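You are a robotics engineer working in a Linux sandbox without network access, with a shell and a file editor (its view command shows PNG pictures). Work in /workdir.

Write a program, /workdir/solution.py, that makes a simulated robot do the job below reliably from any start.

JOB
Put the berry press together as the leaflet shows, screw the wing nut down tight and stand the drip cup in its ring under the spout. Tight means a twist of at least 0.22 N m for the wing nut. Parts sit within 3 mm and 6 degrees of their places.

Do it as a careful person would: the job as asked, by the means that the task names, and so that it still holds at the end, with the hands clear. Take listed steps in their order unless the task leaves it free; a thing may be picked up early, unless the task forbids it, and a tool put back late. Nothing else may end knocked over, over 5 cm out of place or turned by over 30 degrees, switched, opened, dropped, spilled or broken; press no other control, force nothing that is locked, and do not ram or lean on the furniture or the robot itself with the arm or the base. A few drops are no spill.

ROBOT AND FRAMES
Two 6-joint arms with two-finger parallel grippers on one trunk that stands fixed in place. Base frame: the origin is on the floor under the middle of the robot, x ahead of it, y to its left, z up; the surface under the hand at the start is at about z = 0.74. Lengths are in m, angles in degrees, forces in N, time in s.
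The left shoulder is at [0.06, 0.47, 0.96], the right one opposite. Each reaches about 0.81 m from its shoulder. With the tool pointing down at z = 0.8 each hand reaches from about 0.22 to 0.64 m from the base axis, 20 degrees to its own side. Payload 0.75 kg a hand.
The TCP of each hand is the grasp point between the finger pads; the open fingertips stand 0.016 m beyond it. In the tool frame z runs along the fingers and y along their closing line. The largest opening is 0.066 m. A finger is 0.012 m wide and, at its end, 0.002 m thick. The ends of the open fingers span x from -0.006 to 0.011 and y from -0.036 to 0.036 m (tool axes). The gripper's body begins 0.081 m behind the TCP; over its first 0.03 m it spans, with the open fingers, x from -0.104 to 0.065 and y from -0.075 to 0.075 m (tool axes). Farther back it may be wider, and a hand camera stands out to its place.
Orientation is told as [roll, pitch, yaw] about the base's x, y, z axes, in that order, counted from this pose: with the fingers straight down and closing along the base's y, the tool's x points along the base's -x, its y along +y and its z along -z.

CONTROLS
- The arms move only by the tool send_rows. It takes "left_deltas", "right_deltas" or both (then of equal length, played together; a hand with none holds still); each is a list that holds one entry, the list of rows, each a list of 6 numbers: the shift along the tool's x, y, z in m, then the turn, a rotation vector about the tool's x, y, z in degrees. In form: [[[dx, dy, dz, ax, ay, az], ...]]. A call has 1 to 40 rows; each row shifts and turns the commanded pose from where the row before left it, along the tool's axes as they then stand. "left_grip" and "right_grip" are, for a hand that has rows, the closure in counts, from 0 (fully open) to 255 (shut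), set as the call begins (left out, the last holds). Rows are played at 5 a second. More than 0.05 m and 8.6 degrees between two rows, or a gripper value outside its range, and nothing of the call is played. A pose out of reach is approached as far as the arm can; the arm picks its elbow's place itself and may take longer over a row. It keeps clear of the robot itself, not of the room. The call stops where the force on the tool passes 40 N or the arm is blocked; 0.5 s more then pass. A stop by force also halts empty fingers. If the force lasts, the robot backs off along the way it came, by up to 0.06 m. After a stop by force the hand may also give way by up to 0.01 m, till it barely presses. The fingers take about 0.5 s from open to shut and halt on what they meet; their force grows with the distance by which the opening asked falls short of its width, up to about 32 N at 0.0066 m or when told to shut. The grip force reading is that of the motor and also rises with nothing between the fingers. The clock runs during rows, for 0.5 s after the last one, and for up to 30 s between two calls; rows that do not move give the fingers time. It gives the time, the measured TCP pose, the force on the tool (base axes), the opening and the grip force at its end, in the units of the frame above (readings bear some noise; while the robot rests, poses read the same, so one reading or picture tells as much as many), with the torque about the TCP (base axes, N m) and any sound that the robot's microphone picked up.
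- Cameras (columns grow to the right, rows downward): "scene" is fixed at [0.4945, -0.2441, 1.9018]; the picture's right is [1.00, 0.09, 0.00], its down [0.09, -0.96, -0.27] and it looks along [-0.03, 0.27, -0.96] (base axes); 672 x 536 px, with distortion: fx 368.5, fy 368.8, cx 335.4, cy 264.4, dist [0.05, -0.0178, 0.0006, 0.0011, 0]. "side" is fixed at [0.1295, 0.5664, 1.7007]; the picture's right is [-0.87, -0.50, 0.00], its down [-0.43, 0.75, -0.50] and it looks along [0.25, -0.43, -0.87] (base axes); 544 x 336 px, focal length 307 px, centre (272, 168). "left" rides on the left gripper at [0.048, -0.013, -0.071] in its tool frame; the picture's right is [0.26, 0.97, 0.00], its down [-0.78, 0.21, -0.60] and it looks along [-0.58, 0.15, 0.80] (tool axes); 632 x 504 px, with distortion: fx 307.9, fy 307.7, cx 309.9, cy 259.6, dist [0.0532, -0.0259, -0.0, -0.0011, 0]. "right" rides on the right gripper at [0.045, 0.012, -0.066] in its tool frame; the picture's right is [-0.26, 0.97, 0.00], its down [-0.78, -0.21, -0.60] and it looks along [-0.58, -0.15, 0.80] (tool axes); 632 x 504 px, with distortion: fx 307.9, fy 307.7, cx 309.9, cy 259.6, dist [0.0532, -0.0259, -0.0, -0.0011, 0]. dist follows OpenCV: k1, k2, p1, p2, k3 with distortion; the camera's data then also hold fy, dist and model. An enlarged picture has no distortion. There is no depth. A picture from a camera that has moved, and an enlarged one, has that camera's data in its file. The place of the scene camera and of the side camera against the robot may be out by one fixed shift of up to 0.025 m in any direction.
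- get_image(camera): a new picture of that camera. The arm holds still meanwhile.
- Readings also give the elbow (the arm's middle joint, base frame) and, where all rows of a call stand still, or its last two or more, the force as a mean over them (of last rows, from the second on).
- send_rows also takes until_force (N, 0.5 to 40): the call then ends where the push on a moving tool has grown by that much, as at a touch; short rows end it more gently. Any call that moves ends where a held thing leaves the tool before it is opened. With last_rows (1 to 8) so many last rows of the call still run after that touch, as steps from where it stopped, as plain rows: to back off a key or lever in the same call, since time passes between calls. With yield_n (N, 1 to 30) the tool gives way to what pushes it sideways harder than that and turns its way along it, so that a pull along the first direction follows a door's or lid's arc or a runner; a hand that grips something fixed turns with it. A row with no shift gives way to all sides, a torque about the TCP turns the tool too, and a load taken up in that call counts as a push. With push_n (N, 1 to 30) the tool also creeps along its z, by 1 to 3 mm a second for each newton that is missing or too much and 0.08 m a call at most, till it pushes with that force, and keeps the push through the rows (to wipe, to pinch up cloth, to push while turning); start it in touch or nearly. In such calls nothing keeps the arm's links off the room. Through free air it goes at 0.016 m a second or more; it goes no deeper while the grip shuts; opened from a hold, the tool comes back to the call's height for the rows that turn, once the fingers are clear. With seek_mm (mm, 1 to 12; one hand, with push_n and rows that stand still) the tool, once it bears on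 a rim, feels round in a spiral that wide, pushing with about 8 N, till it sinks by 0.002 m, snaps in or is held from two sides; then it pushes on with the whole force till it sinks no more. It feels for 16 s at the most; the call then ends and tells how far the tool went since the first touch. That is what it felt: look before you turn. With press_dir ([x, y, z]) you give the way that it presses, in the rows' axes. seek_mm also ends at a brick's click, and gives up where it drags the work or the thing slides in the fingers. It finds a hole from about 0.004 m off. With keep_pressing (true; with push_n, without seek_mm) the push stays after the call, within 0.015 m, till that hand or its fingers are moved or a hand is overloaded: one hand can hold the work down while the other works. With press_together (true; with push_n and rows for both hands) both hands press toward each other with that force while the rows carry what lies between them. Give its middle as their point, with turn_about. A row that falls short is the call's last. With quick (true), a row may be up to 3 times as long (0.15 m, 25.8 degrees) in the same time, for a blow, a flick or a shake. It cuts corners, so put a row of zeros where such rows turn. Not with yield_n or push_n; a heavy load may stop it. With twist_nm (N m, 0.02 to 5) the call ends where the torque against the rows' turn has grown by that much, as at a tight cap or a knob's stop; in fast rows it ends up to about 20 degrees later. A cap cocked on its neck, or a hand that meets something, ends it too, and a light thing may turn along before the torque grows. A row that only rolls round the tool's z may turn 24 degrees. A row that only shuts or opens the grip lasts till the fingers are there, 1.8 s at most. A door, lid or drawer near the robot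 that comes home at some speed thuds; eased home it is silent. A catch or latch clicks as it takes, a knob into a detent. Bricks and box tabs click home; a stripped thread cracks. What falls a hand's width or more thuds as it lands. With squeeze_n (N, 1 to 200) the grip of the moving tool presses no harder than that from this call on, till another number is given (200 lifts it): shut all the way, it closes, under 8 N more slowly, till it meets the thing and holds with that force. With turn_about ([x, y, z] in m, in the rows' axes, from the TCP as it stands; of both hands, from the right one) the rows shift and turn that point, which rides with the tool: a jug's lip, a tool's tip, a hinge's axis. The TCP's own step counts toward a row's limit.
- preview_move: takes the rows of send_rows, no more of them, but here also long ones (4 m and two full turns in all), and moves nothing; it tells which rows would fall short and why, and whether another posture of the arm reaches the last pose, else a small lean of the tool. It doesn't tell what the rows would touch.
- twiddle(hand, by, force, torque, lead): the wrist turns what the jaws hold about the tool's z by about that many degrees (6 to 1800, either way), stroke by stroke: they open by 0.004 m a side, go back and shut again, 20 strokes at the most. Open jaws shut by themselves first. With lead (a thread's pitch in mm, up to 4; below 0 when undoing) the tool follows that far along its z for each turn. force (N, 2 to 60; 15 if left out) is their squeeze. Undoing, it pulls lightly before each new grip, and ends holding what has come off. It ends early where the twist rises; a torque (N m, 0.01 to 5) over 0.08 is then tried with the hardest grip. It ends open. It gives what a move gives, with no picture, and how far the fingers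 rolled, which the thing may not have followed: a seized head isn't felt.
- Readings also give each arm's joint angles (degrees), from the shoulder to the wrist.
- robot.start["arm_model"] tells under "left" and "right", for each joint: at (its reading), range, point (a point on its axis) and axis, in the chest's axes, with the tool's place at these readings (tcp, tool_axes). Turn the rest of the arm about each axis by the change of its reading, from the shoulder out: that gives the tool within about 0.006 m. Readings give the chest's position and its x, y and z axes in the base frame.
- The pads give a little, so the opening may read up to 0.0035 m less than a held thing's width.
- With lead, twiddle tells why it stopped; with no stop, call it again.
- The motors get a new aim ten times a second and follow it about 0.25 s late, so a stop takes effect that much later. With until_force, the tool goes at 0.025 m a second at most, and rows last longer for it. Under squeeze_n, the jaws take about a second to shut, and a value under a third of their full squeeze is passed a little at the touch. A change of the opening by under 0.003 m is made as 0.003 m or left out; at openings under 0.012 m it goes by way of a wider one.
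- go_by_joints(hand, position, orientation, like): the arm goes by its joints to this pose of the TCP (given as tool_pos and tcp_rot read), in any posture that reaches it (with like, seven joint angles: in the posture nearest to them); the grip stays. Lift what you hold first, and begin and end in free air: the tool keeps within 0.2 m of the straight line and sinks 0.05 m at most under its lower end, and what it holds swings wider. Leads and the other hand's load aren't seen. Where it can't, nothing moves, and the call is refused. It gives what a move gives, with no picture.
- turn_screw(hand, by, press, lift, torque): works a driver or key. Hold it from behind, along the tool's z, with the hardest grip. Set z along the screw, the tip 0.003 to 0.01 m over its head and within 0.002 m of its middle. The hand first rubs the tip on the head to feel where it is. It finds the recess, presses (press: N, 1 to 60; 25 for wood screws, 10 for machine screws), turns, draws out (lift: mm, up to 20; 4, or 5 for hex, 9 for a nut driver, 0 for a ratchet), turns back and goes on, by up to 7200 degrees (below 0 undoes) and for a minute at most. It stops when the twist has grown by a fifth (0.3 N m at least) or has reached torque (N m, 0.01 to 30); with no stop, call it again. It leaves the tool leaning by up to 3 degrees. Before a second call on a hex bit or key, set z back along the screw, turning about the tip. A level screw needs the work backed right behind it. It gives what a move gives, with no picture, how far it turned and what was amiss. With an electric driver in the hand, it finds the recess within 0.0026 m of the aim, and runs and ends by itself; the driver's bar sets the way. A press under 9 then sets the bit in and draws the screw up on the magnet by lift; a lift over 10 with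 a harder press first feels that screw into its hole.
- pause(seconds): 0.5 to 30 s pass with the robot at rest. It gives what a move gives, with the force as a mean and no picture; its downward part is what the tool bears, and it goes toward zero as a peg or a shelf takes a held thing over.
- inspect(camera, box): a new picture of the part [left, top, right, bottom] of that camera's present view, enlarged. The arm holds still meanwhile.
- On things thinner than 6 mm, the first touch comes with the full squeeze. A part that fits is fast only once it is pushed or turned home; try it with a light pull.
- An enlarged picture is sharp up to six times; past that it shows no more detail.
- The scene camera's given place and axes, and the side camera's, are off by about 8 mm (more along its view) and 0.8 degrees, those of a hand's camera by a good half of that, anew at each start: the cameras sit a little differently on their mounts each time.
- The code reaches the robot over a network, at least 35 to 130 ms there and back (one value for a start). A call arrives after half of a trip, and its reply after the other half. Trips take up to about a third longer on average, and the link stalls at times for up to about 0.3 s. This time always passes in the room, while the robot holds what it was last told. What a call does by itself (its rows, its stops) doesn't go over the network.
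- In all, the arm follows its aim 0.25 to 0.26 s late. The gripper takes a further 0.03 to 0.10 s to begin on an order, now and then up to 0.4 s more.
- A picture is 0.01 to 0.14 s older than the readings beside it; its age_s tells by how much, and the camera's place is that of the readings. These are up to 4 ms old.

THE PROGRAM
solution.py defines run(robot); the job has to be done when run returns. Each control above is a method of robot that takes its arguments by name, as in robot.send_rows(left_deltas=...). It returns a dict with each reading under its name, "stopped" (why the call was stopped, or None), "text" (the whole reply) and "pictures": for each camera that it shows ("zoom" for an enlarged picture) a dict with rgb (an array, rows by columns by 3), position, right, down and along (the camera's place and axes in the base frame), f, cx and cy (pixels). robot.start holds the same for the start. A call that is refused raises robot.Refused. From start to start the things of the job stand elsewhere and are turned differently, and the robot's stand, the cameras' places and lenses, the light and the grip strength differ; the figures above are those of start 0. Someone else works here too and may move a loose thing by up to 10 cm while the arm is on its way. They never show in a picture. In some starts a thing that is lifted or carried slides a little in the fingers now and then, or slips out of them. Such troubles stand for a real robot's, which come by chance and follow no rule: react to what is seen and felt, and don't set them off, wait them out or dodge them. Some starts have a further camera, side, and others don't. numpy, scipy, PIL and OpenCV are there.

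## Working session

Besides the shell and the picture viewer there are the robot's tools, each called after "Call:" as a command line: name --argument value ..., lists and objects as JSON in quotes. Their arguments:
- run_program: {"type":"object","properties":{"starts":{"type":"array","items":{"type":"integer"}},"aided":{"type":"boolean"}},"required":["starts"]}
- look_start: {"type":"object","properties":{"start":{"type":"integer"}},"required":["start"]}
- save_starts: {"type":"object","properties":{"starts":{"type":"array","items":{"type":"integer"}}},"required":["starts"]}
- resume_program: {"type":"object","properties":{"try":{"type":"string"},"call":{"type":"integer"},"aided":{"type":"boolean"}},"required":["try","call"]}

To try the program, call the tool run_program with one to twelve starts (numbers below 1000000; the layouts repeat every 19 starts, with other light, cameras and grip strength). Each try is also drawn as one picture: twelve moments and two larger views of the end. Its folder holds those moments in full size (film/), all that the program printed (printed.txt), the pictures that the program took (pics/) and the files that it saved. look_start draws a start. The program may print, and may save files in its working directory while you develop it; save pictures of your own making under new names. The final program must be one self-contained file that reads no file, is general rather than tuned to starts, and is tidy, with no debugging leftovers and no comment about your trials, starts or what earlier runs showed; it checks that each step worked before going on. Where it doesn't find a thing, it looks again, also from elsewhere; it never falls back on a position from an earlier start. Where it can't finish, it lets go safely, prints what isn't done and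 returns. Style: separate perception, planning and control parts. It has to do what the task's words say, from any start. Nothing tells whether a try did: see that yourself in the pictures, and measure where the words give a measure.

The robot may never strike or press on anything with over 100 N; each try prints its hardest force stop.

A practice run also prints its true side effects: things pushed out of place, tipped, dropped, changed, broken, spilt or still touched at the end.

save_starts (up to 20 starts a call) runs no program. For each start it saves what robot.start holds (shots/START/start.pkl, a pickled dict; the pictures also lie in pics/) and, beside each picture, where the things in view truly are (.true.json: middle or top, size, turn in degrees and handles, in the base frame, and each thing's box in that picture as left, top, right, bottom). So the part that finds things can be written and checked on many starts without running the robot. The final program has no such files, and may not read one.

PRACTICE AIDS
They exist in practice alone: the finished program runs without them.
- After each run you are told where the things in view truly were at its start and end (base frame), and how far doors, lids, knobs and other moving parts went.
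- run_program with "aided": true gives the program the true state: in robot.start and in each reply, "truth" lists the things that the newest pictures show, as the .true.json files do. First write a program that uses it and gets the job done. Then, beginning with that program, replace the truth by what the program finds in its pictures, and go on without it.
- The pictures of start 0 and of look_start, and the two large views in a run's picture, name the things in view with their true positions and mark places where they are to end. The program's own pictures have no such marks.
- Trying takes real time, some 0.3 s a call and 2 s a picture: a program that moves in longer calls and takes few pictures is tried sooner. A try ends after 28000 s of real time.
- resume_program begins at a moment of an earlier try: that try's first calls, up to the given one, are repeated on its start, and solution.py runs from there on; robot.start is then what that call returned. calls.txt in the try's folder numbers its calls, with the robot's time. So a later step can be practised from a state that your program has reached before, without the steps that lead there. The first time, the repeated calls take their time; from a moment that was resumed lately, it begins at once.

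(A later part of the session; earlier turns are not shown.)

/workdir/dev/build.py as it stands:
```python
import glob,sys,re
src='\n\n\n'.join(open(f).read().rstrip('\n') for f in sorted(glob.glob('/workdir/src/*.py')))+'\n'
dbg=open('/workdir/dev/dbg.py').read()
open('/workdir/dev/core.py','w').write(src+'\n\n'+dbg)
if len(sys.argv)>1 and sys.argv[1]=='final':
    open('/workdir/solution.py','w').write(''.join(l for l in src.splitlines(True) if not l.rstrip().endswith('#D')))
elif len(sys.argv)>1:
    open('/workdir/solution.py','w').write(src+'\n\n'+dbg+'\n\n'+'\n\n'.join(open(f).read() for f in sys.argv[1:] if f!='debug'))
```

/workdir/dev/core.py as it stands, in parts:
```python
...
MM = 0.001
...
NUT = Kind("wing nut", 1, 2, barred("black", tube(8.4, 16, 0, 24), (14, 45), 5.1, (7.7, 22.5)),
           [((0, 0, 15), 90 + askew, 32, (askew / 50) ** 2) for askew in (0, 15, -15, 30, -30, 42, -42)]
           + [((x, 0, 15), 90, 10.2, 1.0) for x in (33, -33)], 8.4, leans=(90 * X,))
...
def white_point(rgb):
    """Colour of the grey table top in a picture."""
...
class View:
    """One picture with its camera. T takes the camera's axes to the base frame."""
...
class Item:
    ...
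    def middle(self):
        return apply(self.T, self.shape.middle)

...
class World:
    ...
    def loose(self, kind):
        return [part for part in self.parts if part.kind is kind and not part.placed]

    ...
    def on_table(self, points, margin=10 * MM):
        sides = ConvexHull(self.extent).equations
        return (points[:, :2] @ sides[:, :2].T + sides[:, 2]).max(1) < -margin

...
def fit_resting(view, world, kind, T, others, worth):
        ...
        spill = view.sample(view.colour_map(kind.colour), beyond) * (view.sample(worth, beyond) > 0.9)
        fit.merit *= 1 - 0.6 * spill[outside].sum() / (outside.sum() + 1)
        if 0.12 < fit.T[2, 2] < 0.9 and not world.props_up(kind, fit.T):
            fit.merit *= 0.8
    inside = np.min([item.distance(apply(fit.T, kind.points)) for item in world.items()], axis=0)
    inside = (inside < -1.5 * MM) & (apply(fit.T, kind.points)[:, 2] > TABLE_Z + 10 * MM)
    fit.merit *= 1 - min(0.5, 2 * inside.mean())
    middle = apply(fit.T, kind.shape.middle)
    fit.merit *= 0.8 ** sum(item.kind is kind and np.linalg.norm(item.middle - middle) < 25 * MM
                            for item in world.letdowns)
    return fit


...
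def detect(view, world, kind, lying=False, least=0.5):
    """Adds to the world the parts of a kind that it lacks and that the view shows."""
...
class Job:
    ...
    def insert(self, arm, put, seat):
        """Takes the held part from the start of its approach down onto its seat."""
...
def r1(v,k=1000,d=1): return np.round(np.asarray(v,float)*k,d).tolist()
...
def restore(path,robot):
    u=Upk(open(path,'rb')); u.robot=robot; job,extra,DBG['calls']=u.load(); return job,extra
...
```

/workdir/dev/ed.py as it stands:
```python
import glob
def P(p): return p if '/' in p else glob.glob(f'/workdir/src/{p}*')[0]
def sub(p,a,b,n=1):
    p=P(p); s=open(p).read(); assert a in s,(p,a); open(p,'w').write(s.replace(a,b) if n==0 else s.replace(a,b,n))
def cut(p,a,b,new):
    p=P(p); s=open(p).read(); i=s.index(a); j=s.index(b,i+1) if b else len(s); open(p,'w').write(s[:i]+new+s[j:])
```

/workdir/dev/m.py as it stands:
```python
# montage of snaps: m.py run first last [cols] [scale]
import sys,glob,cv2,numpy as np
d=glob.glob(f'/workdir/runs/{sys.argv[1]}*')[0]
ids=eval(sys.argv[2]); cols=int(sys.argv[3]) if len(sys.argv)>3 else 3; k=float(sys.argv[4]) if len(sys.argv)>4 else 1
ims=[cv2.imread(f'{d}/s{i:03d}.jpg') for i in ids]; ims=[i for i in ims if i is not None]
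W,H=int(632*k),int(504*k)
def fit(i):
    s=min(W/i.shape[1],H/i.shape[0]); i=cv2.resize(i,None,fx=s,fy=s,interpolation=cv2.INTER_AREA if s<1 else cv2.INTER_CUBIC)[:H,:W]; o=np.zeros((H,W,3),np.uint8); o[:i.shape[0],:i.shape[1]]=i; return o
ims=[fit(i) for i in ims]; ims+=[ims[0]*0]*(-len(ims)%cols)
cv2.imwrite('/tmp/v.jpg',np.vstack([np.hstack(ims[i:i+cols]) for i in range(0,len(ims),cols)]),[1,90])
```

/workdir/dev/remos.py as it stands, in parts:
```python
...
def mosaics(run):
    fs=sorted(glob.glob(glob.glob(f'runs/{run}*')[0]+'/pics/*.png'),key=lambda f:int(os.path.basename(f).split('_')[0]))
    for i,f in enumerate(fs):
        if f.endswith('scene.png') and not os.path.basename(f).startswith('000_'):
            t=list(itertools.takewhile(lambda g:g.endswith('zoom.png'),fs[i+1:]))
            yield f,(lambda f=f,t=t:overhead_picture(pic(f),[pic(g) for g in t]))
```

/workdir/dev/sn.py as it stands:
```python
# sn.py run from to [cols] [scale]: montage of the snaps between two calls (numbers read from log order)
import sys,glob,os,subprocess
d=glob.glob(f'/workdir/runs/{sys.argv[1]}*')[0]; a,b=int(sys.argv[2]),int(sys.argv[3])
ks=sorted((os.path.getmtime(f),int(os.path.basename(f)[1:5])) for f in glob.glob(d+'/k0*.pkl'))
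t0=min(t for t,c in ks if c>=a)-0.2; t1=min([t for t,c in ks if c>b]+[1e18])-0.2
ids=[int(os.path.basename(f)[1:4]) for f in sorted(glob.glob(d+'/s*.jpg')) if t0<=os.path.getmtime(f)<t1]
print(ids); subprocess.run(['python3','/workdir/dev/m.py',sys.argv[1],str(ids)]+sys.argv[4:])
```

View /tmp/v.jpg

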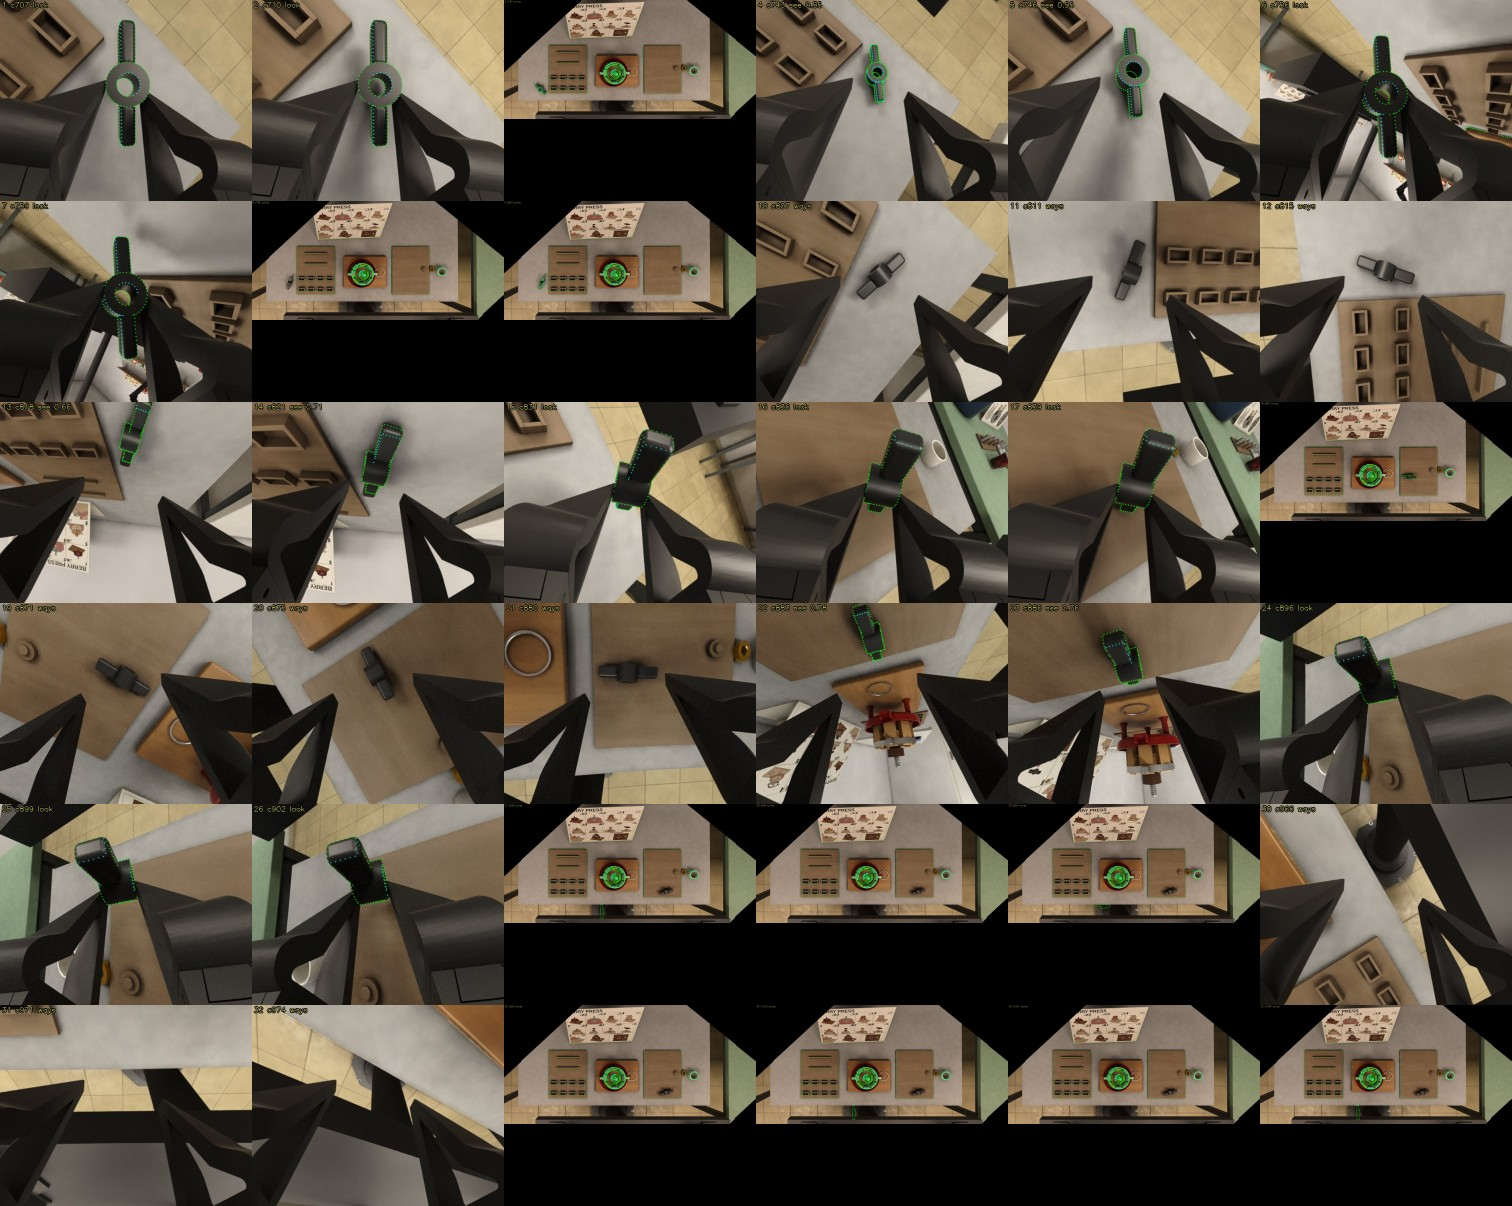

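```bash
cd /workdir && python3 dev/sn.py 076 849 914 2 0.7; cat dev/side1.py | head -30
```

```text
[]
import sys,glob; sys.path.insert(0,'dev')
import core, __main__
from core import *; from viz import *; from hv import found_img; from remos import mosaics
core.log=lambda *a:print(*a)
job,ex=restore('runs/073_start86/ck0679_None.pkl',None); w=job.world; nut=w.loose(NUT)[0]; ims=[]
arm=job.arms['left']; job.arms['right'].held=None
w.parts.remove(nut)
f,mk=[m for m in mosaics('073') if int(os.path.basename(m[0]).split('_')[0])>700][0]
p=mk(); v=View(p,white_point(p["rgb"][250:750, 400:1700])); v.T=w.calibration.scene
t=time.time(); detect(v,w,NUT,lying=True); print(f,time.time()-t,[(round(q.merit,2),r1(q.middle),r1(q.T[:3,2],1,2),r1(q.T[:3,0],1,2)) for q in w.loose(NUT)])
nut=w.loose(NUT)[0]; ims.append(found_img(v,NUT.shape,nut.T,[],nut.middle,(55,55),6))
ways=w.ways_up(nut); w.parts.remove(nut)
for f in sorted(glob.glob('runs/073_start86/k07*_part.pkl')):
    k=pickle.load(open(f,'rb')); v=View(dict(k['pic'],rgb=k['raw']),exposed_white(k['raw'],k['tint']),k['VT'])
    job.eyes.hand_view=lambda arm:v; job.eyes.hiding=lambda arm,without=():[(fingers(round(k['opening']/MM)),k['pose'])]+w.sights(without)
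    t=time.time(); fits=[job.eyes.see_item(arm,v,way) for way in ways]; print(f,[round(q.merit,2) for q in fits],time.time()-t); b=best_of(fits); ims.append(found_img(v,ways[fits.index(b)].shape,b.T,[],nut.middle,(110,110),3))
cv2.imwrite('/tmp/v.jpg',np.vstack([np.hstack(ims[:2]),np.hstack(ims[2:])]))
nut=ways[fits.index(b)]; w.parts.append(nut)
print(len(grasps_of(FALLEN_NUT).tools)); t=time.time(); c=job.planner.plan(job.next_goal(FALLEN_NUT),[nut]); print(c and describe(c),time.time()-t)Traceback (most recent call last):
  File "/workdir/dev/m.py", line 9, in <module>
    ims=[fit(i) for i in ims]; ims+=[ims[0]*0]*(-len(ims)%cols)
                                     ~~~^^^
IndexError: list index out of range
```

View /tmp/v.jpg

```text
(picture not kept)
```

```bash
cd /workdir && export OMP_NUM_THREADS=1 && cat > dev/side2.py <<'E'
import sys,glob; sys.path.insert(0,'dev')
import core, __main__
from core import *; from remos import mosaics
core.log=lambda *a:None
job,ex=restore('runs/073_start86/ck0679_None.pkl',None); w=job.world; nut=w.loose(NUT)[0]; w.fallen=set()
w.parts.remove(nut); print(r1(w.extent,100,0))
for f,mk in mosaics('076'):
    p=mk(); v=View(p,white_point(p["rgb"][250:750, 400:1700])); v.T=w.calibration.scene
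    t=time.time(); detect(v,w,NUT,lying=True,least=.3); print(os.path.basename(f),round(time.time()-t),[(round(q.merit,2),r1(q.middle),r1(q.T[:3,2],1,2),w.on_table(q.middle[None],-30*MM)) for q in w.loose(NUT)])
    for q in w.loose(NUT): w.parts.remove(q)
E
timeout 200 python3 dev/side2.py 2>&1 | cut -c1-220
python3 - <<'E'
import sys; sys.path.insert(0,'dev')
from ed import *
sub('37','''    fit.merit *= 0.8 ** sum(item.kind is kind''','''    if kind is NUT and len(world.extent) and not world.on_table(middle[None], -30 * MM)[0]:
        fit.merit *= 0.7
    fit.merit *= 0.8 ** sum(item.kind is kind''')
E
python3 dev/build.py; timeout 200 python3 dev/side2.py 2>&1 | cut -c1-220
```

```text
[[26.0, 72.0], [27.0, -50.0], [27.0, -53.0], [58.0, -53.0], [78.0, -53.0], [79.0, -52.0], [93.0, -37.0], [93.0, -16.0], [75.0, 48.0], [74.0, 49.0], [67.0, 56.0], [60.0, 64.0], [52.0, 72.0], [50.0, 73.0], [39.0, 74.0], [2
781_scene.png 12 [(np.float64(0.51), [202.5, 184.9, 754.9], [-0.06, 1.0, -0.07], array([False]))]
828_scene.png 13 [(np.float64(0.55), [361.2, 584.5, 755.9], [0.37, 0.93, 0.0], array([ True]))]
892_scene.png 13 [(np.float64(0.51), [202.5, 184.6, 754.9], [-0.03, 1.0, -0.07], array([False]))]
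909_scene.png 14 [(np.float64(0.49), [343.9, 605.3, 757.6], [-0.96, -0.2, 0.19], array([ True]))]
926_scene.png 13 [(np.float64(0.54), [204.5, 191.3, 755.1], [-0.16, 0.99, -0.04], array([False]))]
957_scene.png 12 [(np.float64(0.56), [236.7, 206.6, 752.5], [0.96, 0.02, -0.27], array([ True]))]
1016_scene.png 12 [(np.float64(0.54), [203.2, 191.2, 755.2], [-0.15, 0.99, -0.04], array([False]))]
1033_scene.png 14 [(np.float64(0.5), [236.4, 206.3, 753.1], [0.97, -0.03, -0.26], array([ True]))]
[[26.0, 72.0], [27.0, -50.0], [27.0, -53.0], [58.0, -53.0], [78.0, -53.0], [79.0, -52.0], [93.0, -37.0], [93.0, -16.0], [75.0, 48.0], [74.0, 49.0], [67.0, 56.0], [60.0, 64.0], [52.0, 72.0], [50.0, 73.0], [39.0, 74.0], [2
781_scene.png 13 [(np.float64(0.47), [323.8, 591.7, 753.2], [0.71, -0.66, -0.23], array([ True]))]
828_scene.png 13 [(np.float64(0.55), [361.2, 584.5, 755.9], [0.37, 0.93, 0.0], array([ True]))]
892_scene.png 13 [(np.float64(0.51), [236.9, 206.4, 753.0], [0.97, -0.0, -0.24], array([ True]))]
909_scene.png 12 [(np.float64(0.49), [343.9, 605.3, 757.6], [-0.96, -0.2, 0.19], array([ True]))]
926_scene.png 11 [(np.float64(0.54), [236.4, 206.4, 752.7], [0.96, -0.03, -0.27], array([ True]))]
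957_scene.png 12 [(np.float64(0.56), [236.7, 206.6, 752.5], [0.96, 0.02, -0.27], array([ True]))]
1016_scene.png 10 [(np.float64(0.5), [237.5, 206.5, 753.8], [0.98, 0.01, -0.18], array([ True]))]
1033_scene.png 11 [(np.float64(0.5), [236.4, 206.3, 753.1], [0.97, -0.03, -0.26], array([ True]))]
```

```bash
cd /workdir && export OMP_NUM_THREADS=1 && sed -i 's/not world.on_table(middle\[None\], -30 \* MM)\[0\]/not world.on_table(middle[None], -12 * MM)[0]/' src/37_detect.py && python3 dev/build.py && (timeout 130 python3 dev/side2.py 2>&1 | cut -c1-160 > /tmp/a.txt &) ; python3 dev/build.py final; awk 'length>120{print FILENAME": "FNR": "length}' solution.py; python3 -m pyflakes solution.py 2>&1 | head; grep -n "log(\|snap(\|DBG\|checkpoint\|#D\|open(" solution.py | head; wc -l solution.py; python3 -c "import solution; print('ok')"; sleep 110; cat /tmp/a.txt
```

```text
python3.13: No module named pyflakes
544:# Colour classes after white balance: ranges of log(R/G), log(G/B) and of the brightness
564:    tint, level = np.diff(np.log(pixels), axis=1), pixels.mean(1)
579:    grey = (np.abs(np.diff(np.log(pixels), axis=1)).max(1) < 0.06) & (level > 0.9 * level.mean())
586:    log, level = np.log(rgb + 0.03), (rgb[..., 0] + rgb[..., 1] + rgb[..., 2]) / 3
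1185:    log = np.log(cv2.resize(view.rgb, None, fx=0.25, fy=0.25, interpolation=cv2.INTER_AREA) + 0.03)
3026 solution.py
ok
[[26.0, 72.0], [27.0, -50.0], [27.0, -53.0], [58.0, -53.0], [78.0, -53.0], [79.0, -52.0], [93.0, -37.0], [93.0, -16.0], [75.0, 48.0], [74.0, 49.0], [67.0, 56.0]
781_scene.png 10 [(np.float64(0.47), [323.8, 591.7, 753.2], [0.71, -0.66, -0.23], array([ True]))]
828_scene.png 10 [(np.float64(0.55), [361.2, 584.5, 755.9], [0.37, 0.93, 0.0], array([ True]))]
892_scene.png 10 [(np.float64(0.44), [348.3, 599.8, 756.9], [0.96, 0.27, 0.07], array([ True]))]
909_scene.png 10 [(np.float64(0.49), [343.9, 605.3, 757.6], [-0.96, -0.2, 0.19], array([ True]))]
926_scene.png 10 [(np.float64(0.42), [348.3, 599.6, 756.8], [0.96, 0.27, 0.06], array([ True]))]
957_scene.png 10 [(np.float64(0.51), [343.9, 605.3, 757.3], [-0.97, -0.19, 0.17], array([ True]))]
1016_scene.png 9 [(np.float64(0.38), [203.2, 191.2, 755.2], [-0.15, 0.99, -0.04], array([False]))]
1033_scene.png 13 [(np.float64(0.35), [236.4, 206.3, 753.1], [0.97, -0.03, -0.26], array([ True]))]
```

Call:
run_program --starts '[92,93,94,95,96]'

```text
start 92: the program ran to its end; ended at 1548 s after 809 calls; force stops 0; side effects: none; picture: runs/077_start92/film.png
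truly, at the start (base frame, m): sieve disc middle [0.327, -0.034, 0.759], turned 164.0 degrees; basket stave middle [0.5, 0.693, 0.779], turned -98.0 degrees; basket stave middle [0.275, 0.287, 0.779], turned -43.0 degrees; basket stave middle [0.293, 0.585, 0.787], turned -18.0 degrees; basket stave middle [0.495, 0.405, 0.787], turned 67.0 degrees; basket stave middle [0.357, 0.621, 0.787], turned -142.0 degrees; basket stave middle [0.43, 0.411, 0.787], turned -124.0 degrees; basket stave middle [0.559, 0.418, 0.787], turned 131.0 degrees; basket stave middle [0.647, 0.344, 0.779], turned -137.0 degrees; steel hoop middle [0.535, 0.539, 0.764], turned 164.0 degrees; press plate middle [0.343, -0.199, 0.778], turned -180.0 degrees; spacer block middle [0.633, 0.054, 0.745], turned -43.0 degrees; spacer block middle [0.528, -0.337, 0.745], turned -163.0 degrees; thrust washer middle [0.458, -0.21, 0.76], turned -90.0 degrees; drip cup middle [0.453, -0.007, 0.765], turned 18.0 degrees; wing nut middle [0.63, 0.236, 0.752], turned 166.0 degrees
truly, at the end (base frame, m): sieve disc middle [0.437, 0.22, 0.825], turned 14.0 degrees; basket stave middle [0.383, 0.22, 0.853], turned 180.0 degrees; basket stave middle [0.4, 0.181, 0.853], turned 45.0 degrees; basket stave middle [0.477, 0.181, 0.853], turned -45.0 degrees; basket stave middle [0.399, 0.259, 0.853], turned 135.0 degrees; basket stave middle [0.438, 0.273, 0.853], turned 90.0 degrees; basket stave middle [0.438, 0.165, 0.853], turned 90.0 degrees; basket stave middle [0.493, 0.22, 0.853], turned -180.0 degrees; basket stave middle [0.477, 0.259, 0.853], turned -135.0 degrees; steel hoop middle [0.438, 0.22, 0.881], turned 91.0 degrees; press plate middle [0.438, 0.22, 0.866], turned 119.0 degrees;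 spacer block middle [0.439, 0.22, 0.901], turned 1.0 degrees; spacer block middle [0.439, 0.22, 0.912], turned 91.0 degrees; thrust washer middle [0.438, 0.22, 0.922], turned -76.0 degrees; drip cup middle [0.437, 0.086, 0.775], turned -12.0 degrees; wing nut middle [0.438, 0.22, 0.938], turned 112.0 degrees
The press is together, the nut is tight, the cup is in its ring.

start 93: the program ran to its end; ended at 1656 s after 843 calls; force stops 0; side effects: none; picture: runs/077_start93/film.png
truly, at the start (base frame, m): sieve disc middle [0.358, -0.366, 0.759], turned -1.0 degrees; basket stave middle [0.319, 0.398, 0.747], turned -153.0 degrees; basket stave middle [0.36, 0.161, 0.787], turned 0.0 degrees; basket stave middle [0.366, 0.428, 0.779], turned 104.0 degrees; basket stave middle [0.596, 0.174, 0.787], turned 35.0 degrees; basket stave middle [0.582, 0.054, 0.779], turned 46.0 degrees; basket stave middle [0.285, -0.097, 0.779], turned 49.0 degrees; basket stave middle [0.291, 0.195, 0.787], turned -5.0 degrees; basket stave middle [0.631, 0.014, 0.779], turned -102.0 degrees; steel hoop middle [0.526, 0.322, 0.76], turned 81.0 degrees; press plate middle [0.383, -0.48, 0.778], turned -77.0 degrees; spacer block middle [0.62, -0.13, 0.745], turned -48.0 degrees; spacer block middle [0.517, -0.416, 0.753], turned 19.0 degrees; thrust washer middle [0.476, -0.534, 0.76], turned -88.0 degrees; drip cup middle [0.635, -0.243, 0.757], turned 28.0 degrees; wing nut middle [0.604, -0.459, 0.76], turned 76.0 degrees
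truly, at the end (base frame, m): sieve disc middle [0.438, -0.081, 0.825], turned -166.0 degrees; basket stave middle [0.438, -0.135, 0.853], turned 90.0 degrees; basket stave middle [0.493, -0.08, 0.853], turned 0.0 degrees; basket stave middle [0.477, -0.041, 0.853], turned -135.0 degrees; basket stave middle [0.399, -0.119, 0.853], turned 45.0 degrees; basket stave middle [0.383, -0.08, 0.853], turned 0.0 degrees; basket stave middle [0.477, -0.119, 0.853], turned 135.0 degrees; basket stave middle [0.438, -0.025, 0.853], turned -90.0 degrees; basket stave middle [0.399, -0.041, 0.853], turned 135.0 degrees; steel hoop middle [0.439, -0.081, 0.881], turned -90.0 degrees; press plate middle [0.438, -0.081, 0.866], turned 166.0 degrees; spacer block middle [0.438, -0.081, 0.912], turned -46.0 degrees; spacer block middle [0.439, -0.08, 0.901], turned -117.0 degrees; thrust washer middle [0.438, -0.08, 0.922], turned 16.0 degrees; drip cup middle [0.437, -0.212, 0.775], turned 103.0 degrees; wing nut middle [0.438, -0.08, 0.938], turned 31.0 degrees
The press is together, the nut is tight, the cup is in its ring.

start 94: the program ran to its end; ended at 1377 s after 716 calls; force stops 0; side effects: none; picture: runs/077_start94/film.png
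truly, at the start (base frame, m): sieve disc middle [0.337, -0.263, 0.759], turned -6.0 degrees; basket stave middle [0.296, 0.047, 0.779], turned -147.0 degrees; basket stave middle [0.293, 0.274, 0.787], turned 2.0 degrees; basket stave middle [0.345, 0.285, 0.787], turned 68.0 degrees; basket stave middle [0.291, 0.439, 0.787], turned 171.0 degrees; basket stave middle [0.359, 0.496, 0.779], turned 143.0 degrees; basket stave middle [0.42, 0.221, 0.787], turned 72.0 degrees; basket stave middle [0.29, 0.508, 0.779], turned 88.0 degrees; basket stave middle [0.301, 0.154, 0.779], turned -46.0 degrees; steel hoop middle [0.593, 0.341, 0.759], turned 48.0 degrees; press plate middle [0.334, -0.372, 0.778], turned -89.0 degrees; spacer block middle [0.342, -0.498, 0.745], turned -143.0 degrees; spacer block middle [0.443, -0.317, 0.753], turned -89.0 degrees; thrust washer middle [0.445, -0.395, 0.76], turned -89.0 degrees; drip cup middle [0.468, -0.555, 0.757], turned 167.0 degrees; wing nut middle [0.758, -0.33, 0.752], turned -126.0 degrees
truly, at the end (base frame, m): sieve disc middle [0.438, 0.02, 0.825], turned 155.0 degrees; basket stave middle [0.383, 0.02, 0.853], turned 0.0 degrees; basket stave middle [0.399, 0.058, 0.853], turned 135.0 degrees; basket stave middle [0.438, -0.035, 0.853], turned -90.0 degrees; basket stave middle [0.438, 0.075, 0.853], turned -90.0 degrees; basket stave middle [0.399, -0.019, 0.853], turned -135.0 degrees; basket stave middle [0.477, 0.059, 0.853], turned -135.0 degrees; basket stave middle [0.493, 0.02, 0.853], turned 180.0 degrees; basket stave middle [0.477, -0.019, 0.853], turned -45.0 degrees; steel hoop middle [0.438, 0.021, 0.881], turned -90.0 degrees; press plate middle [0.437, 0.019, 0.866], turned 127.0 degrees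; spacer block middle [0.438, 0.019, 0.901], turned 97.0 degrees; spacer block middle [0.438, 0.02, 0.912], turned 76.0 degrees; thrust washer middle [0.438, 0.02, 0.922], turned 136.0 degrees; drip cup middle [0.436, -0.114, 0.775], turned -131.0 degrees; wing nut middle [0.438, 0.02, 0.938], turned -149.0 degrees
The press is together, the nut is tight, the cup is in its ring.

start 95: the program ran to its end; ended at 1468 s after 770 calls; force stops 0; side effects: none; picture: runs/077_start95/film.png
truly, at the start (base frame, m): sieve disc middle [0.364, -0.259, 0.759], turned -87.0 degrees; basket stave middle [0.496, 0.483, 0.779], turned 95.0 degrees; basket stave middle [0.304, 0.435, 0.787], turned 130.0 degrees; basket stave middle [0.443, 0.487, 0.779], turned -163.0 degrees; basket stave middle [0.264, 0.124, 0.747], turned -60.0 degrees; basket stave middle [0.289, 0.254, 0.787], turned -168.0 degrees; basket stave middle [0.577, 0.146, 0.779], turned -1.0 degrees; basket stave middle [0.475, 0.157, 0.779], turned 58.0 degrees; basket stave middle [0.433, 0.202, 0.787], turned 66.0 degrees; steel hoop middle [0.481, 0.342, 0.761], turned -77.0 degrees; press plate middle [0.371, -0.382, 0.778], turned -87.0 degrees; spacer block middle [0.597, -0.09, 0.745], turned 79.0 degrees; spacer block middle [0.63, -0.207, 0.752], turned -165.0 degrees; thrust washer middle [0.482, -0.401, 0.76], turned -87.0 degrees; drip cup middle [0.391, -0.511, 0.757], turned -129.0 degrees; wing nut middle [0.521, -0.326, 0.76], turned -168.0 degrees
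truly, at the end (base frame, m): sieve disc middle [0.438, 0.019, 0.825], turned 119.0 degrees; basket stave middle [0.493, 0.02, 0.853], turned 180.0 degrees; basket stave middle [0.438, -0.035, 0.853], turned -90.0 degrees; basket stave middle [0.399, 0.058, 0.853], turned 135.0 degrees; basket stave middle [0.383, 0.02, 0.853], turned 180.0 degrees; basket stave middle [0.477, -0.019, 0.853], turned -45.0 degrees; basket stave middle [0.438, 0.075, 0.853], turned 90.0 degrees; basket stave middle [0.399, -0.019, 0.853], turned 45.0 degrees; basket stave middle [0.477, 0.059, 0.853], turned -135.0 degrees; steel hoop middle [0.438, 0.02, 0.881], turned 90.0 degrees; press plate middle [0.438, 0.02, 0.866], turned 134.0 degrees; spacer block middle [0.437, 0.02, 0.912], turned 94.0 degrees; spacer block middle [0.437, 0.02, 0.901], turned -134.0 degrees; thrust washer middle [0.438, 0.02, 0.922], turned 140.0 degrees; drip cup middle [0.436, -0.113, 0.775], turned -128.0 degrees; wing nut middle [0.438, 0.02, 0.938], turned 43.0 degrees
stave 7: the stave is not where it was
The press is together, the nut is tight, the cup is in its ring.

start 96: the program ran to its end; ended at 1391 s after 713 calls; force stops 0; side effects: none; picture: runs/077_start96/film.png
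truly, at the start (base frame, m): sieve disc middle [0.343, -0.251, 0.759], turned -104.0 degrees; basket stave middle [0.32, 0.48, 0.779], turned 42.0 degrees; basket stave middle [0.291, 0.097, 0.779], turned 89.0 degrees; basket stave middle [0.467, 0.532, 0.779], turned -52.0 degrees; basket stave middle [0.391, 0.504, 0.779], turned -2.0 degrees; basket stave middle [0.307, 0.316, 0.787], turned 68.0 degrees; basket stave middle [0.611, 0.075, 0.779], turned 47.0 degrees; basket stave middle [0.28, 0.055, 0.779], turned 136.0 degrees; basket stave middle [0.588, 0.141, 0.779], turned -142.0 degrees; steel hoop middle [0.58, 0.3, 0.762], turned -119.0 degrees; press plate middle [0.424, -0.549, 0.77], turned -166.0 degrees; spacer block middle [0.482, -0.209, 0.753], turned -72.0 degrees; spacer block middle [0.726, -0.386, 0.745], turned -131.0 degrees; thrust washer middle [0.458, -0.4, 0.76], turned -94.0 degrees; drip cup middle [0.497, -0.306, 0.765], turned 27.0 degrees; wing nut middle [0.672, -0.198, 0.752], turned -135.0 degrees
truly, at the end (base frame, m): sieve disc middle [0.437, 0.019, 0.825], turned 62.0 degrees; basket stave middle [0.399, -0.019, 0.853], turned -135.0 degrees; basket stave middle [0.477, 0.059, 0.853], turned -135.0 degrees; basket stave middle [0.493, 0.02, 0.853], turned 0.0 degrees; basket stave middle [0.399, 0.059, 0.853], turned -45.0 degrees; basket stave middle [0.438, -0.035, 0.853], turned -90.0 degrees; basket stave middle [0.383, 0.02, 0.853], turned -1.0 degrees; basket stave middle [0.477, -0.019, 0.853], turned 135.0 degrees; basket stave middle [0.438, 0.074, 0.853], turned -90.0 degrees; steel hoop middle [0.439, 0.021, 0.881], turned -90.0 degrees; press plate middle [0.438, 0.02, 0.866], turned 79.0 degrees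; spacer block middle [0.438, 0.02, 0.901], turned -163.0 degrees; spacer block middle [0.438, 0.021, 0.912], turned -88.0 degrees; thrust washer middle [0.438, 0.02, 0.922], turned 178.0 degrees; drip cup middle [0.437, -0.114, 0.775], turned 133.0 degrees; wing nut middle [0.438, 0.02, 0.938], turned -163.0 degrees
hoop: the left arm stopped: stopped in row 5 (left hand): the held thing left the tool; the commanded pose is now the measured one
The press is together, the nut is tight, the cup is in its ring.
```

View /workdir/runs/077_start96/film.png

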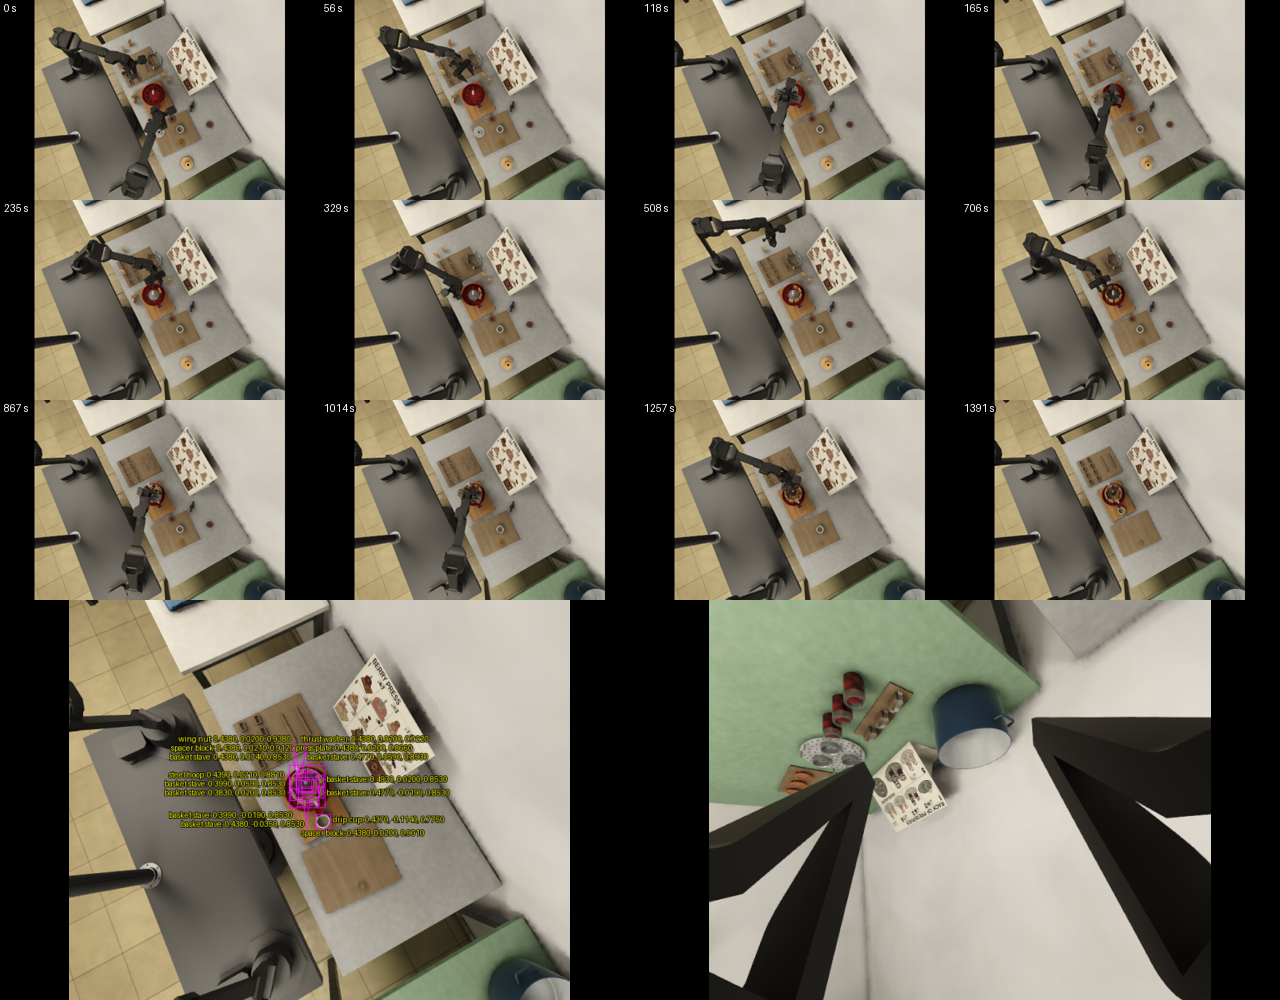

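```bash
cd /workdir && cp -r src src_077 && cp solution.py dev/final_077.py
```

```text
(no output)
```

Call:
run_program --starts '[97,98,99,100,101,102]'

```text
start 97: the program ran to its end; ended at 1411 s after 734 calls; force stops 0; side effects: none; picture: runs/078_start97/film.png
truly, at the start (base frame, m): sieve disc middle [0.33, -0.148, 0.759], turned -92.0 degrees; basket stave middle [0.462, 0.609, 0.779], turned -143.0 degrees; basket stave middle [0.344, 0.504, 0.787], turned 2.0 degrees; basket stave middle [0.354, 0.425, 0.787], turned -7.0 degrees; basket stave middle [0.394, 0.239, 0.77], turned -8.0 degrees; basket stave middle [0.364, 0.563, 0.779], turned -119.0 degrees; basket stave middle [0.634, 0.23, 0.779], turned -85.0 degrees; basket stave middle [0.297, 0.235, 0.779], turned -88.0 degrees; basket stave middle [0.649, 0.046, 0.779], turned -96.0 degrees; steel hoop middle [0.488, 0.405, 0.765], turned 84.0 degrees; press plate middle [0.325, -0.271, 0.778], turned -92.0 degrees; spacer block middle [0.497, -0.235, 0.753], turned -103.0 degrees; spacer block middle [0.403, -0.392, 0.745], turned -46.0 degrees; thrust washer middle [0.434, -0.3, 0.76], turned -92.0 degrees; drip cup middle [0.603, -0.26, 0.762], turned -85.0 degrees; wing nut middle [0.604, -0.123, 0.758], turned -31.0 degrees
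truly, at the end (base frame, m): sieve disc middle [0.438, 0.12, 0.825], turned -153.0 degrees; basket stave middle [0.493, 0.12, 0.853], turned 0.0 degrees; basket stave middle [0.399, 0.159, 0.853], turned -45.0 degrees; basket stave middle [0.383, 0.12, 0.853], turned 0.0 degrees; basket stave middle [0.477, 0.159, 0.853], turned 45.0 degrees; basket stave middle [0.399, 0.081, 0.853], turned -135.0 degrees; basket stave middle [0.438, 0.174, 0.853], turned -90.0 degrees; basket stave middle [0.477, 0.081, 0.853], turned 135.0 degrees; basket stave middle [0.438, 0.065, 0.853], turned -90.0 degrees; steel hoop middle [0.438, 0.12, 0.881], turned 91.0 degrees; press plate middle [0.439, 0.12, 0.866], turned 103.0 degrees; spacer block middle [0.439, 0.12, 0.912], turned -163.0 degrees; spacer block middle [0.437, 0.12, 0.901], turned 180.0 degrees; thrust washer middle [0.438, 0.119, 0.922], turned 28.0 degrees; drip cup middle [0.438, -0.013, 0.775], turned -25.0 degrees; wing nut middle [0.438, 0.12, 0.938], turned 4.0 degrees
The press is together, the nut is tight, the cup is in its ring.

start 98: the program ran to its end; ended at 2054 s after 1011 calls; force stops 2, the hardest at 48 N; side effects: none; picture: runs/078_start98/film.png
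truly, at the start (base frame, m): sieve disc middle [0.298, -0.174, 0.759], turned 177.0 degrees; basket stave middle [0.414, 0.173, 0.767], turned 90.0 degrees; basket stave middle [0.287, 0.567, 0.779], turned -4.0 degrees; basket stave middle [0.38, 0.335, 0.787], turned -84.0 degrees; basket stave middle [0.474, 0.309, 0.787], turned -2.0 degrees; basket stave middle [0.412, 0.271, 0.787], turned 76.0 degrees; basket stave middle [0.537, 0.186, 0.779], turned -82.0 degrees; basket stave middle [0.328, 0.535, 0.779], turned -95.0 degrees; basket stave middle [0.422, 0.2, 0.767], turned -90.0 degrees; steel hoop middle [0.471, 0.477, 0.758], turned -161.0 degrees; press plate middle [0.323, -0.424, 0.775], turned -5.0 degrees; spacer block middle [0.689, -0.28, 0.745], turned 84.0 degrees; spacer block middle [0.518, -0.299, 0.753], turned 156.0 degrees; thrust washer middle [0.408, -0.36, 0.76], turned -90.0 degrees; drip cup middle [0.498, -0.48, 0.757], turned -118.0 degrees; wing nut middle [0.511, -0.153, 0.76], turned -4.0 degrees
truly, at the end (base frame, m): sieve disc middle [0.387, 0.07, 0.825], turned 25.0 degrees; basket stave middle [0.349, 0.031, 0.853], turned -135.0 degrees; basket stave middle [0.349, 0.108, 0.853], turned 135.0 degrees; basket stave middle [0.388, 0.015, 0.853], turned 90.0 degrees; basket stave middle [0.443, 0.07, 0.853], turned 180.0 degrees; basket stave middle [0.427, 0.109, 0.853], turned -135.0 degrees; basket stave middle [0.333, 0.07, 0.853], turned -180.0 degrees; basket stave middle [0.427, 0.031, 0.853], turned -45.0 degrees; basket stave middle [0.388, 0.125, 0.853], turned -90.0 degrees; steel hoop middle [0.388, 0.071, 0.881], turned -90.0 degrees; press plate middle [0.387, 0.07, 0.866], turned 151.0 degrees; spacer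 block middle [0.388, 0.07, 0.912], turned 126.0 degrees; spacer block middle [0.388, 0.07, 0.901], turned 62.0 degrees; thrust washer middle [0.389, 0.07, 0.922], turned 120.0 degrees; drip cup middle [0.387, -0.064, 0.775], turned -103.0 degrees; wing nut middle [0.388, 0.07, 0.938], turned 22.0 degrees
stave 8: the stave is not where it was
stave 8: no stave can be brought to its place
stave 8: no stave can be brought to its place
stave 8: no stave can be brought to its place
stave 8: the left arm stopped: stopped in row 4 (left hand): the force on the tool passed its limit at 47 N (the readings are from after the stop); the commanded pose is now the measured one
stave 8: the left arm stopped: stopped in row 6 (left hand): the held thing left the tool; the commanded pose is now the measured one
stave 8: the left arm stopped: out of reach
The press is together, the nut is tight, the cup is in its ring.

start 99: the program ran to its end; ended at 1590 s after 799 calls; force stops 0; side effects: none; picture: runs/078_start99/film.png
truly, at the start (base frame, m): sieve disc middle [0.356, -0.173, 0.759], turned -127.0 degrees; basket stave middle [0.29, 0.382, 0.787], turned 175.0 degrees; basket stave middle [0.326, 0.592, 0.779], turned -31.0 degrees; basket stave middle [0.674, 0.348, 0.779], turned -180.0 degrees; basket stave middle [0.362, 0.37, 0.787], turned -58.0 degrees; basket stave middle [0.357, 0.537, 0.787], turned -11.0 degrees; basket stave middle [0.433, 0.257, 0.779], turned -123.0 degrees; basket stave middle [0.511, 0.607, 0.747], turned 107.0 degrees; basket stave middle [0.603, 0.113, 0.779], turned -123.0 degrees; steel hoop middle [0.528, 0.412, 0.765], turned -90.0 degrees; press plate middle [0.322, -0.363, 0.778], turned 79.0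 degrees; spacer block middle [0.612, 0.03, 0.745], turned -157.0 degrees; spacer block middle [0.616, -0.239, 0.752], turned 30.0 degrees; thrust washer middle [0.448, -0.353, 0.76], turned -94.0 degrees; drip cup middle [0.599, -0.065, 0.757], turned -110.0 degrees; wing nut middle [0.609, -0.356, 0.757], turned 52.0 degrees
truly, at the end (base frame, m): sieve disc middle [0.438, 0.12, 0.825], turned 97.0 degrees; basket stave middle [0.477, 0.159, 0.853], turned 45.0 degrees; basket stave middle [0.438, 0.065, 0.853], turned 90.0 degrees; basket stave middle [0.399, 0.159, 0.853], turned 135.0 degrees; basket stave middle [0.383, 0.12, 0.853], turned -180.0 degrees; basket stave middle [0.477, 0.081, 0.853], turned 135.0 degrees; basket stave middle [0.399, 0.081, 0.853], turned -135.0 degrees; basket stave middle [0.438, 0.175, 0.853], turned -90.0 degrees; basket stave middle [0.493, 0.12, 0.853], turned 180.0 degrees; steel hoop middle [0.438, 0.119, 0.881], turned 90.0 degrees; press plate middle [0.438, 0.12, 0.866], turned -86.0 degrees; spacer block middle [0.437, 0.12, 0.912], turned -127.0 degrees; spacer block middle [0.439, 0.12, 0.901], turned 29.0 degrees; thrust washer middle [0.438, 0.12, 0.922], turned 180.0 degrees; drip cup middle [0.438, -0.013, 0.775], turned -81.0 degrees; wing nut middle [0.438, 0.12, 0.938], turned 35.0 degrees
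The press is together, the nut is tight, the cup is in its ring.

start 100: the program ran to its end; ended at 1773 s after 881 calls; force stops 0; side effects: none; picture: runs/078_start100/film.png
truly, at the start (base frame, m): sieve disc middle [0.557, -0.23, 0.759], turned 24.0 degrees; basket stave middle [0.502, 0.358, 0.779], turned 1.0 degrees; basket stave middle [0.447, 0.409, 0.787], turned -161.0 degrees; basket stave middle [0.445, 0.458, 0.787], turned 160.0 degrees; basket stave middle [0.353, 0.563, 0.787], turned -172.0 degrees; basket stave middle [0.327, 0.687, 0.747], turned -92.0 degrees; basket stave middle [0.625, 0.312, 0.779], turned -115.0 degrees; basket stave middle [0.603, 0.271, 0.779], turned -107.0 degrees; basket stave middle [0.403, 0.363, 0.779], turned 178.0 degrees; steel hoop middle [0.542, 0.591, 0.761], turned -146.0 degrees; press plate middle [0.331, -0.104, 0.778], turned -91.0 degrees; spacer block middle [0.643, -0.11, 0.745], turned 70.0 degrees; spacer block middle [0.436, -0.095, 0.753], turned 115.0 degrees; thrust washer middle [0.458, -0.21, 0.76], turned -90.0 degrees; drip cup middle [0.627, 0.071, 0.757], turned 112.0 degrees; wing nut middle [0.361, -0.335, 0.752], turned -91.0 degrees
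truly, at the end (base frame, m): sieve disc middle [0.439, 0.219, 0.825], turned 110.0 degrees; basket stave middle [0.383, 0.22, 0.853], turned 180.0 degrees; basket stave middle [0.399, 0.259, 0.853], turned -45.0 degrees; basket stave middle [0.493, 0.22, 0.853], turned -180.0 degrees; basket stave middle [0.477, 0.181, 0.853], turned -45.0 degrees; basket stave middle [0.399, 0.181, 0.853], turned 45.0 degrees; basket stave middle [0.438, 0.165, 0.853], turned -90.0 degrees; basket stave middle [0.438, 0.274, 0.853], turned -90.0 degrees; basket stave middle [0.477, 0.259, 0.853], turned -135.0 degrees; steel hoop middle [0.439, 0.221, 0.881], turned 91.0 degrees; press plate middle [0.437, 0.22, 0.866], turned -59.0 degrees; spacer block middle [0.438, 0.219, 0.912], turned 72.0 degrees; spacer block middle [0.438, 0.219, 0.901], turned -122.0 degrees; thrust washer middle [0.438, 0.221, 0.922], turned 150.0 degrees; drip cup middle [0.438, 0.086, 0.775], turned -159.0 degrees; wing nut middle [0.438, 0.22, 0.938], turned -55.0 degrees
The press is together, the nut is tight, the cup is in its ring.

start 101: the program ran to its end; ended at 1466 s after 773 calls; force stops 0; side effects: none; picture: runs/078_start101/film.png
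truly, at the start (base frame, m): sieve disc middle [0.411, -0.14, 0.759], turned -91.0 degrees; basket stave middle [0.336, 0.602, 0.779], turned -80.0 degrees; basket stave middle [0.291, 0.177, 0.779], turned -72.0 degrees; basket stave middle [0.465, 0.325, 0.787], turned 38.0 degrees; basket stave middle [0.343, 0.408, 0.787], turned 4.0 degrees; basket stave middle [0.63, 0.357, 0.779], turned -133.0 degrees; basket stave middle [0.606, 0.209, 0.779], turned 158.0 degrees; basket stave middle [0.275, 0.238, 0.779], turned 178.0 degrees; basket stave middle [0.646, 0.071, 0.779], turned -96.0 degrees; steel hoop middle [0.511, 0.481, 0.761], turned -84.0 degrees; press plate middle [0.527, -0.193, 0.778], turned -87.0 degrees; spacer block middle [0.304, -0.425, 0.745], turned 48.0 degrees; spacer block middle [0.409, -0.389, 0.745], turned 57.0 degrees; thrust washer middle [0.518, -0.29, 0.76], turned -91.0 degrees; drip cup middle [0.653, -0.28, 0.765], turned -144.0 degrees; wing nut middle [0.621, -0.09, 0.76], turned 146.0 degrees
truly, at the end (base frame, m): sieve disc middle [0.438, 0.12, 0.825], turned 0.0 degrees; basket stave middle [0.477, 0.081, 0.853], turned 135.0 degrees; basket stave middle [0.438, 0.174, 0.853], turned 90.0 degrees; basket stave middle [0.477, 0.159, 0.853], turned -135.0 degrees; basket stave middle [0.438, 0.065, 0.853], turned -90.0 degrees; basket stave middle [0.399, 0.159, 0.853], turned 135.0 degrees; basket stave middle [0.383, 0.12, 0.853], turned 180.0 degrees; basket stave middle [0.493, 0.12, 0.853], turned 0.0 degrees; basket stave middle [0.399, 0.081, 0.853], turned -135.0 degrees; steel hoop middle [0.438, 0.12, 0.881], turned 90.0 degrees; press plate middle [0.438, 0.119, 0.866], turned 7.0 degrees; spacer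 block middle [0.438, 0.12, 0.912], turned -101.0 degrees; spacer block middle [0.438, 0.119, 0.901], turned -79.0 degrees; thrust washer middle [0.439, 0.12, 0.922], turned -166.0 degrees; drip cup middle [0.438, -0.013, 0.775], turned -115.0 degrees; wing nut middle [0.438, 0.12, 0.938], turned -175.0 degrees
The press is together, the nut is tight, the cup is in its ring.

start 102: the program ran to its end; ended at 1713 s after 831 calls; force stops 0; side effects: none; picture: runs/078_start102/film.png
truly, at the start (base frame, m): sieve disc middle [0.353, -0.328, 0.759], turned -94.0 degrees; basket stave middle [0.245, 0.394, 0.787], turned -15.0 degrees; basket stave middle [0.611, 0.143, 0.747], turned 168.0 degrees; basket stave middle [0.467, 0.424, 0.787], turned 154.0 degrees; basket stave middle [0.247, 0.031, 0.779], turned 7.0 degrees; basket stave middle [0.425, 0.289, 0.787], turned 62.0 degrees; basket stave middle [0.225, -0.028, 0.779], turned 143.0 degrees; basket stave middle [0.323, 0.104, 0.755], turned -84.0 degrees; basket stave middle [0.523, 0.07, 0.747], turned -107.0 degrees; steel hoop middle [0.568, 0.32, 0.759], turned 4.0 degrees; press plate middle [0.352, -0.505, 0.778], turned 119.0 degrees; spacer block middle [0.482, -0.315, 0.753], turned -80.0 degrees; spacer block middle [0.458, -0.406, 0.753], turned -94.0 degrees; thrust washer middle [0.452, -0.484, 0.76], turned -94.0 degrees; drip cup middle [0.588, -0.459, 0.765], turned 48.0 degrees; wing nut middle [0.591, -0.287, 0.76], turned 97.0 degrees
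truly, at the end (base frame, m): sieve disc middle [0.388, -0.03, 0.825], turned 128.0 degrees; basket stave middle [0.388, -0.085, 0.853], turned -90.0 degrees; basket stave middle [0.333, -0.03, 0.853], turned 0.0 degrees; basket stave middle [0.349, -0.069, 0.853], turned -135.0 degrees; basket stave middle [0.443, -0.03, 0.853], turned 0.0 degrees; basket stave middle [0.427, 0.009, 0.853], turned -135.0 degrees; basket stave middle [0.427, -0.069, 0.853], turned -45.0 degrees; basket stave middle [0.388, 0.025, 0.853], turned -90.0 degrees; basket stave middle [0.349, 0.009, 0.853], turned 135.0 degrees; steel hoop middle [0.389, -0.029, 0.881], turned -90.0 degrees; press plate middle [0.388, -0.03, 0.866], turned -17.0 degrees; spacer block middle [0.388, -0.03, 0.901], turned 130.0 degrees; spacer block middle [0.388, -0.029, 0.912], turned 130.0 degrees; thrust washer middle [0.389, -0.03, 0.922], turned 148.0 degrees; drip cup middle [0.388, -0.164, 0.775], turned 122.0 degrees; wing nut middle [0.388, -0.03, 0.938], turned 18.0 degrees
The press is together, the nut is tight, the cup is in its ring.
```

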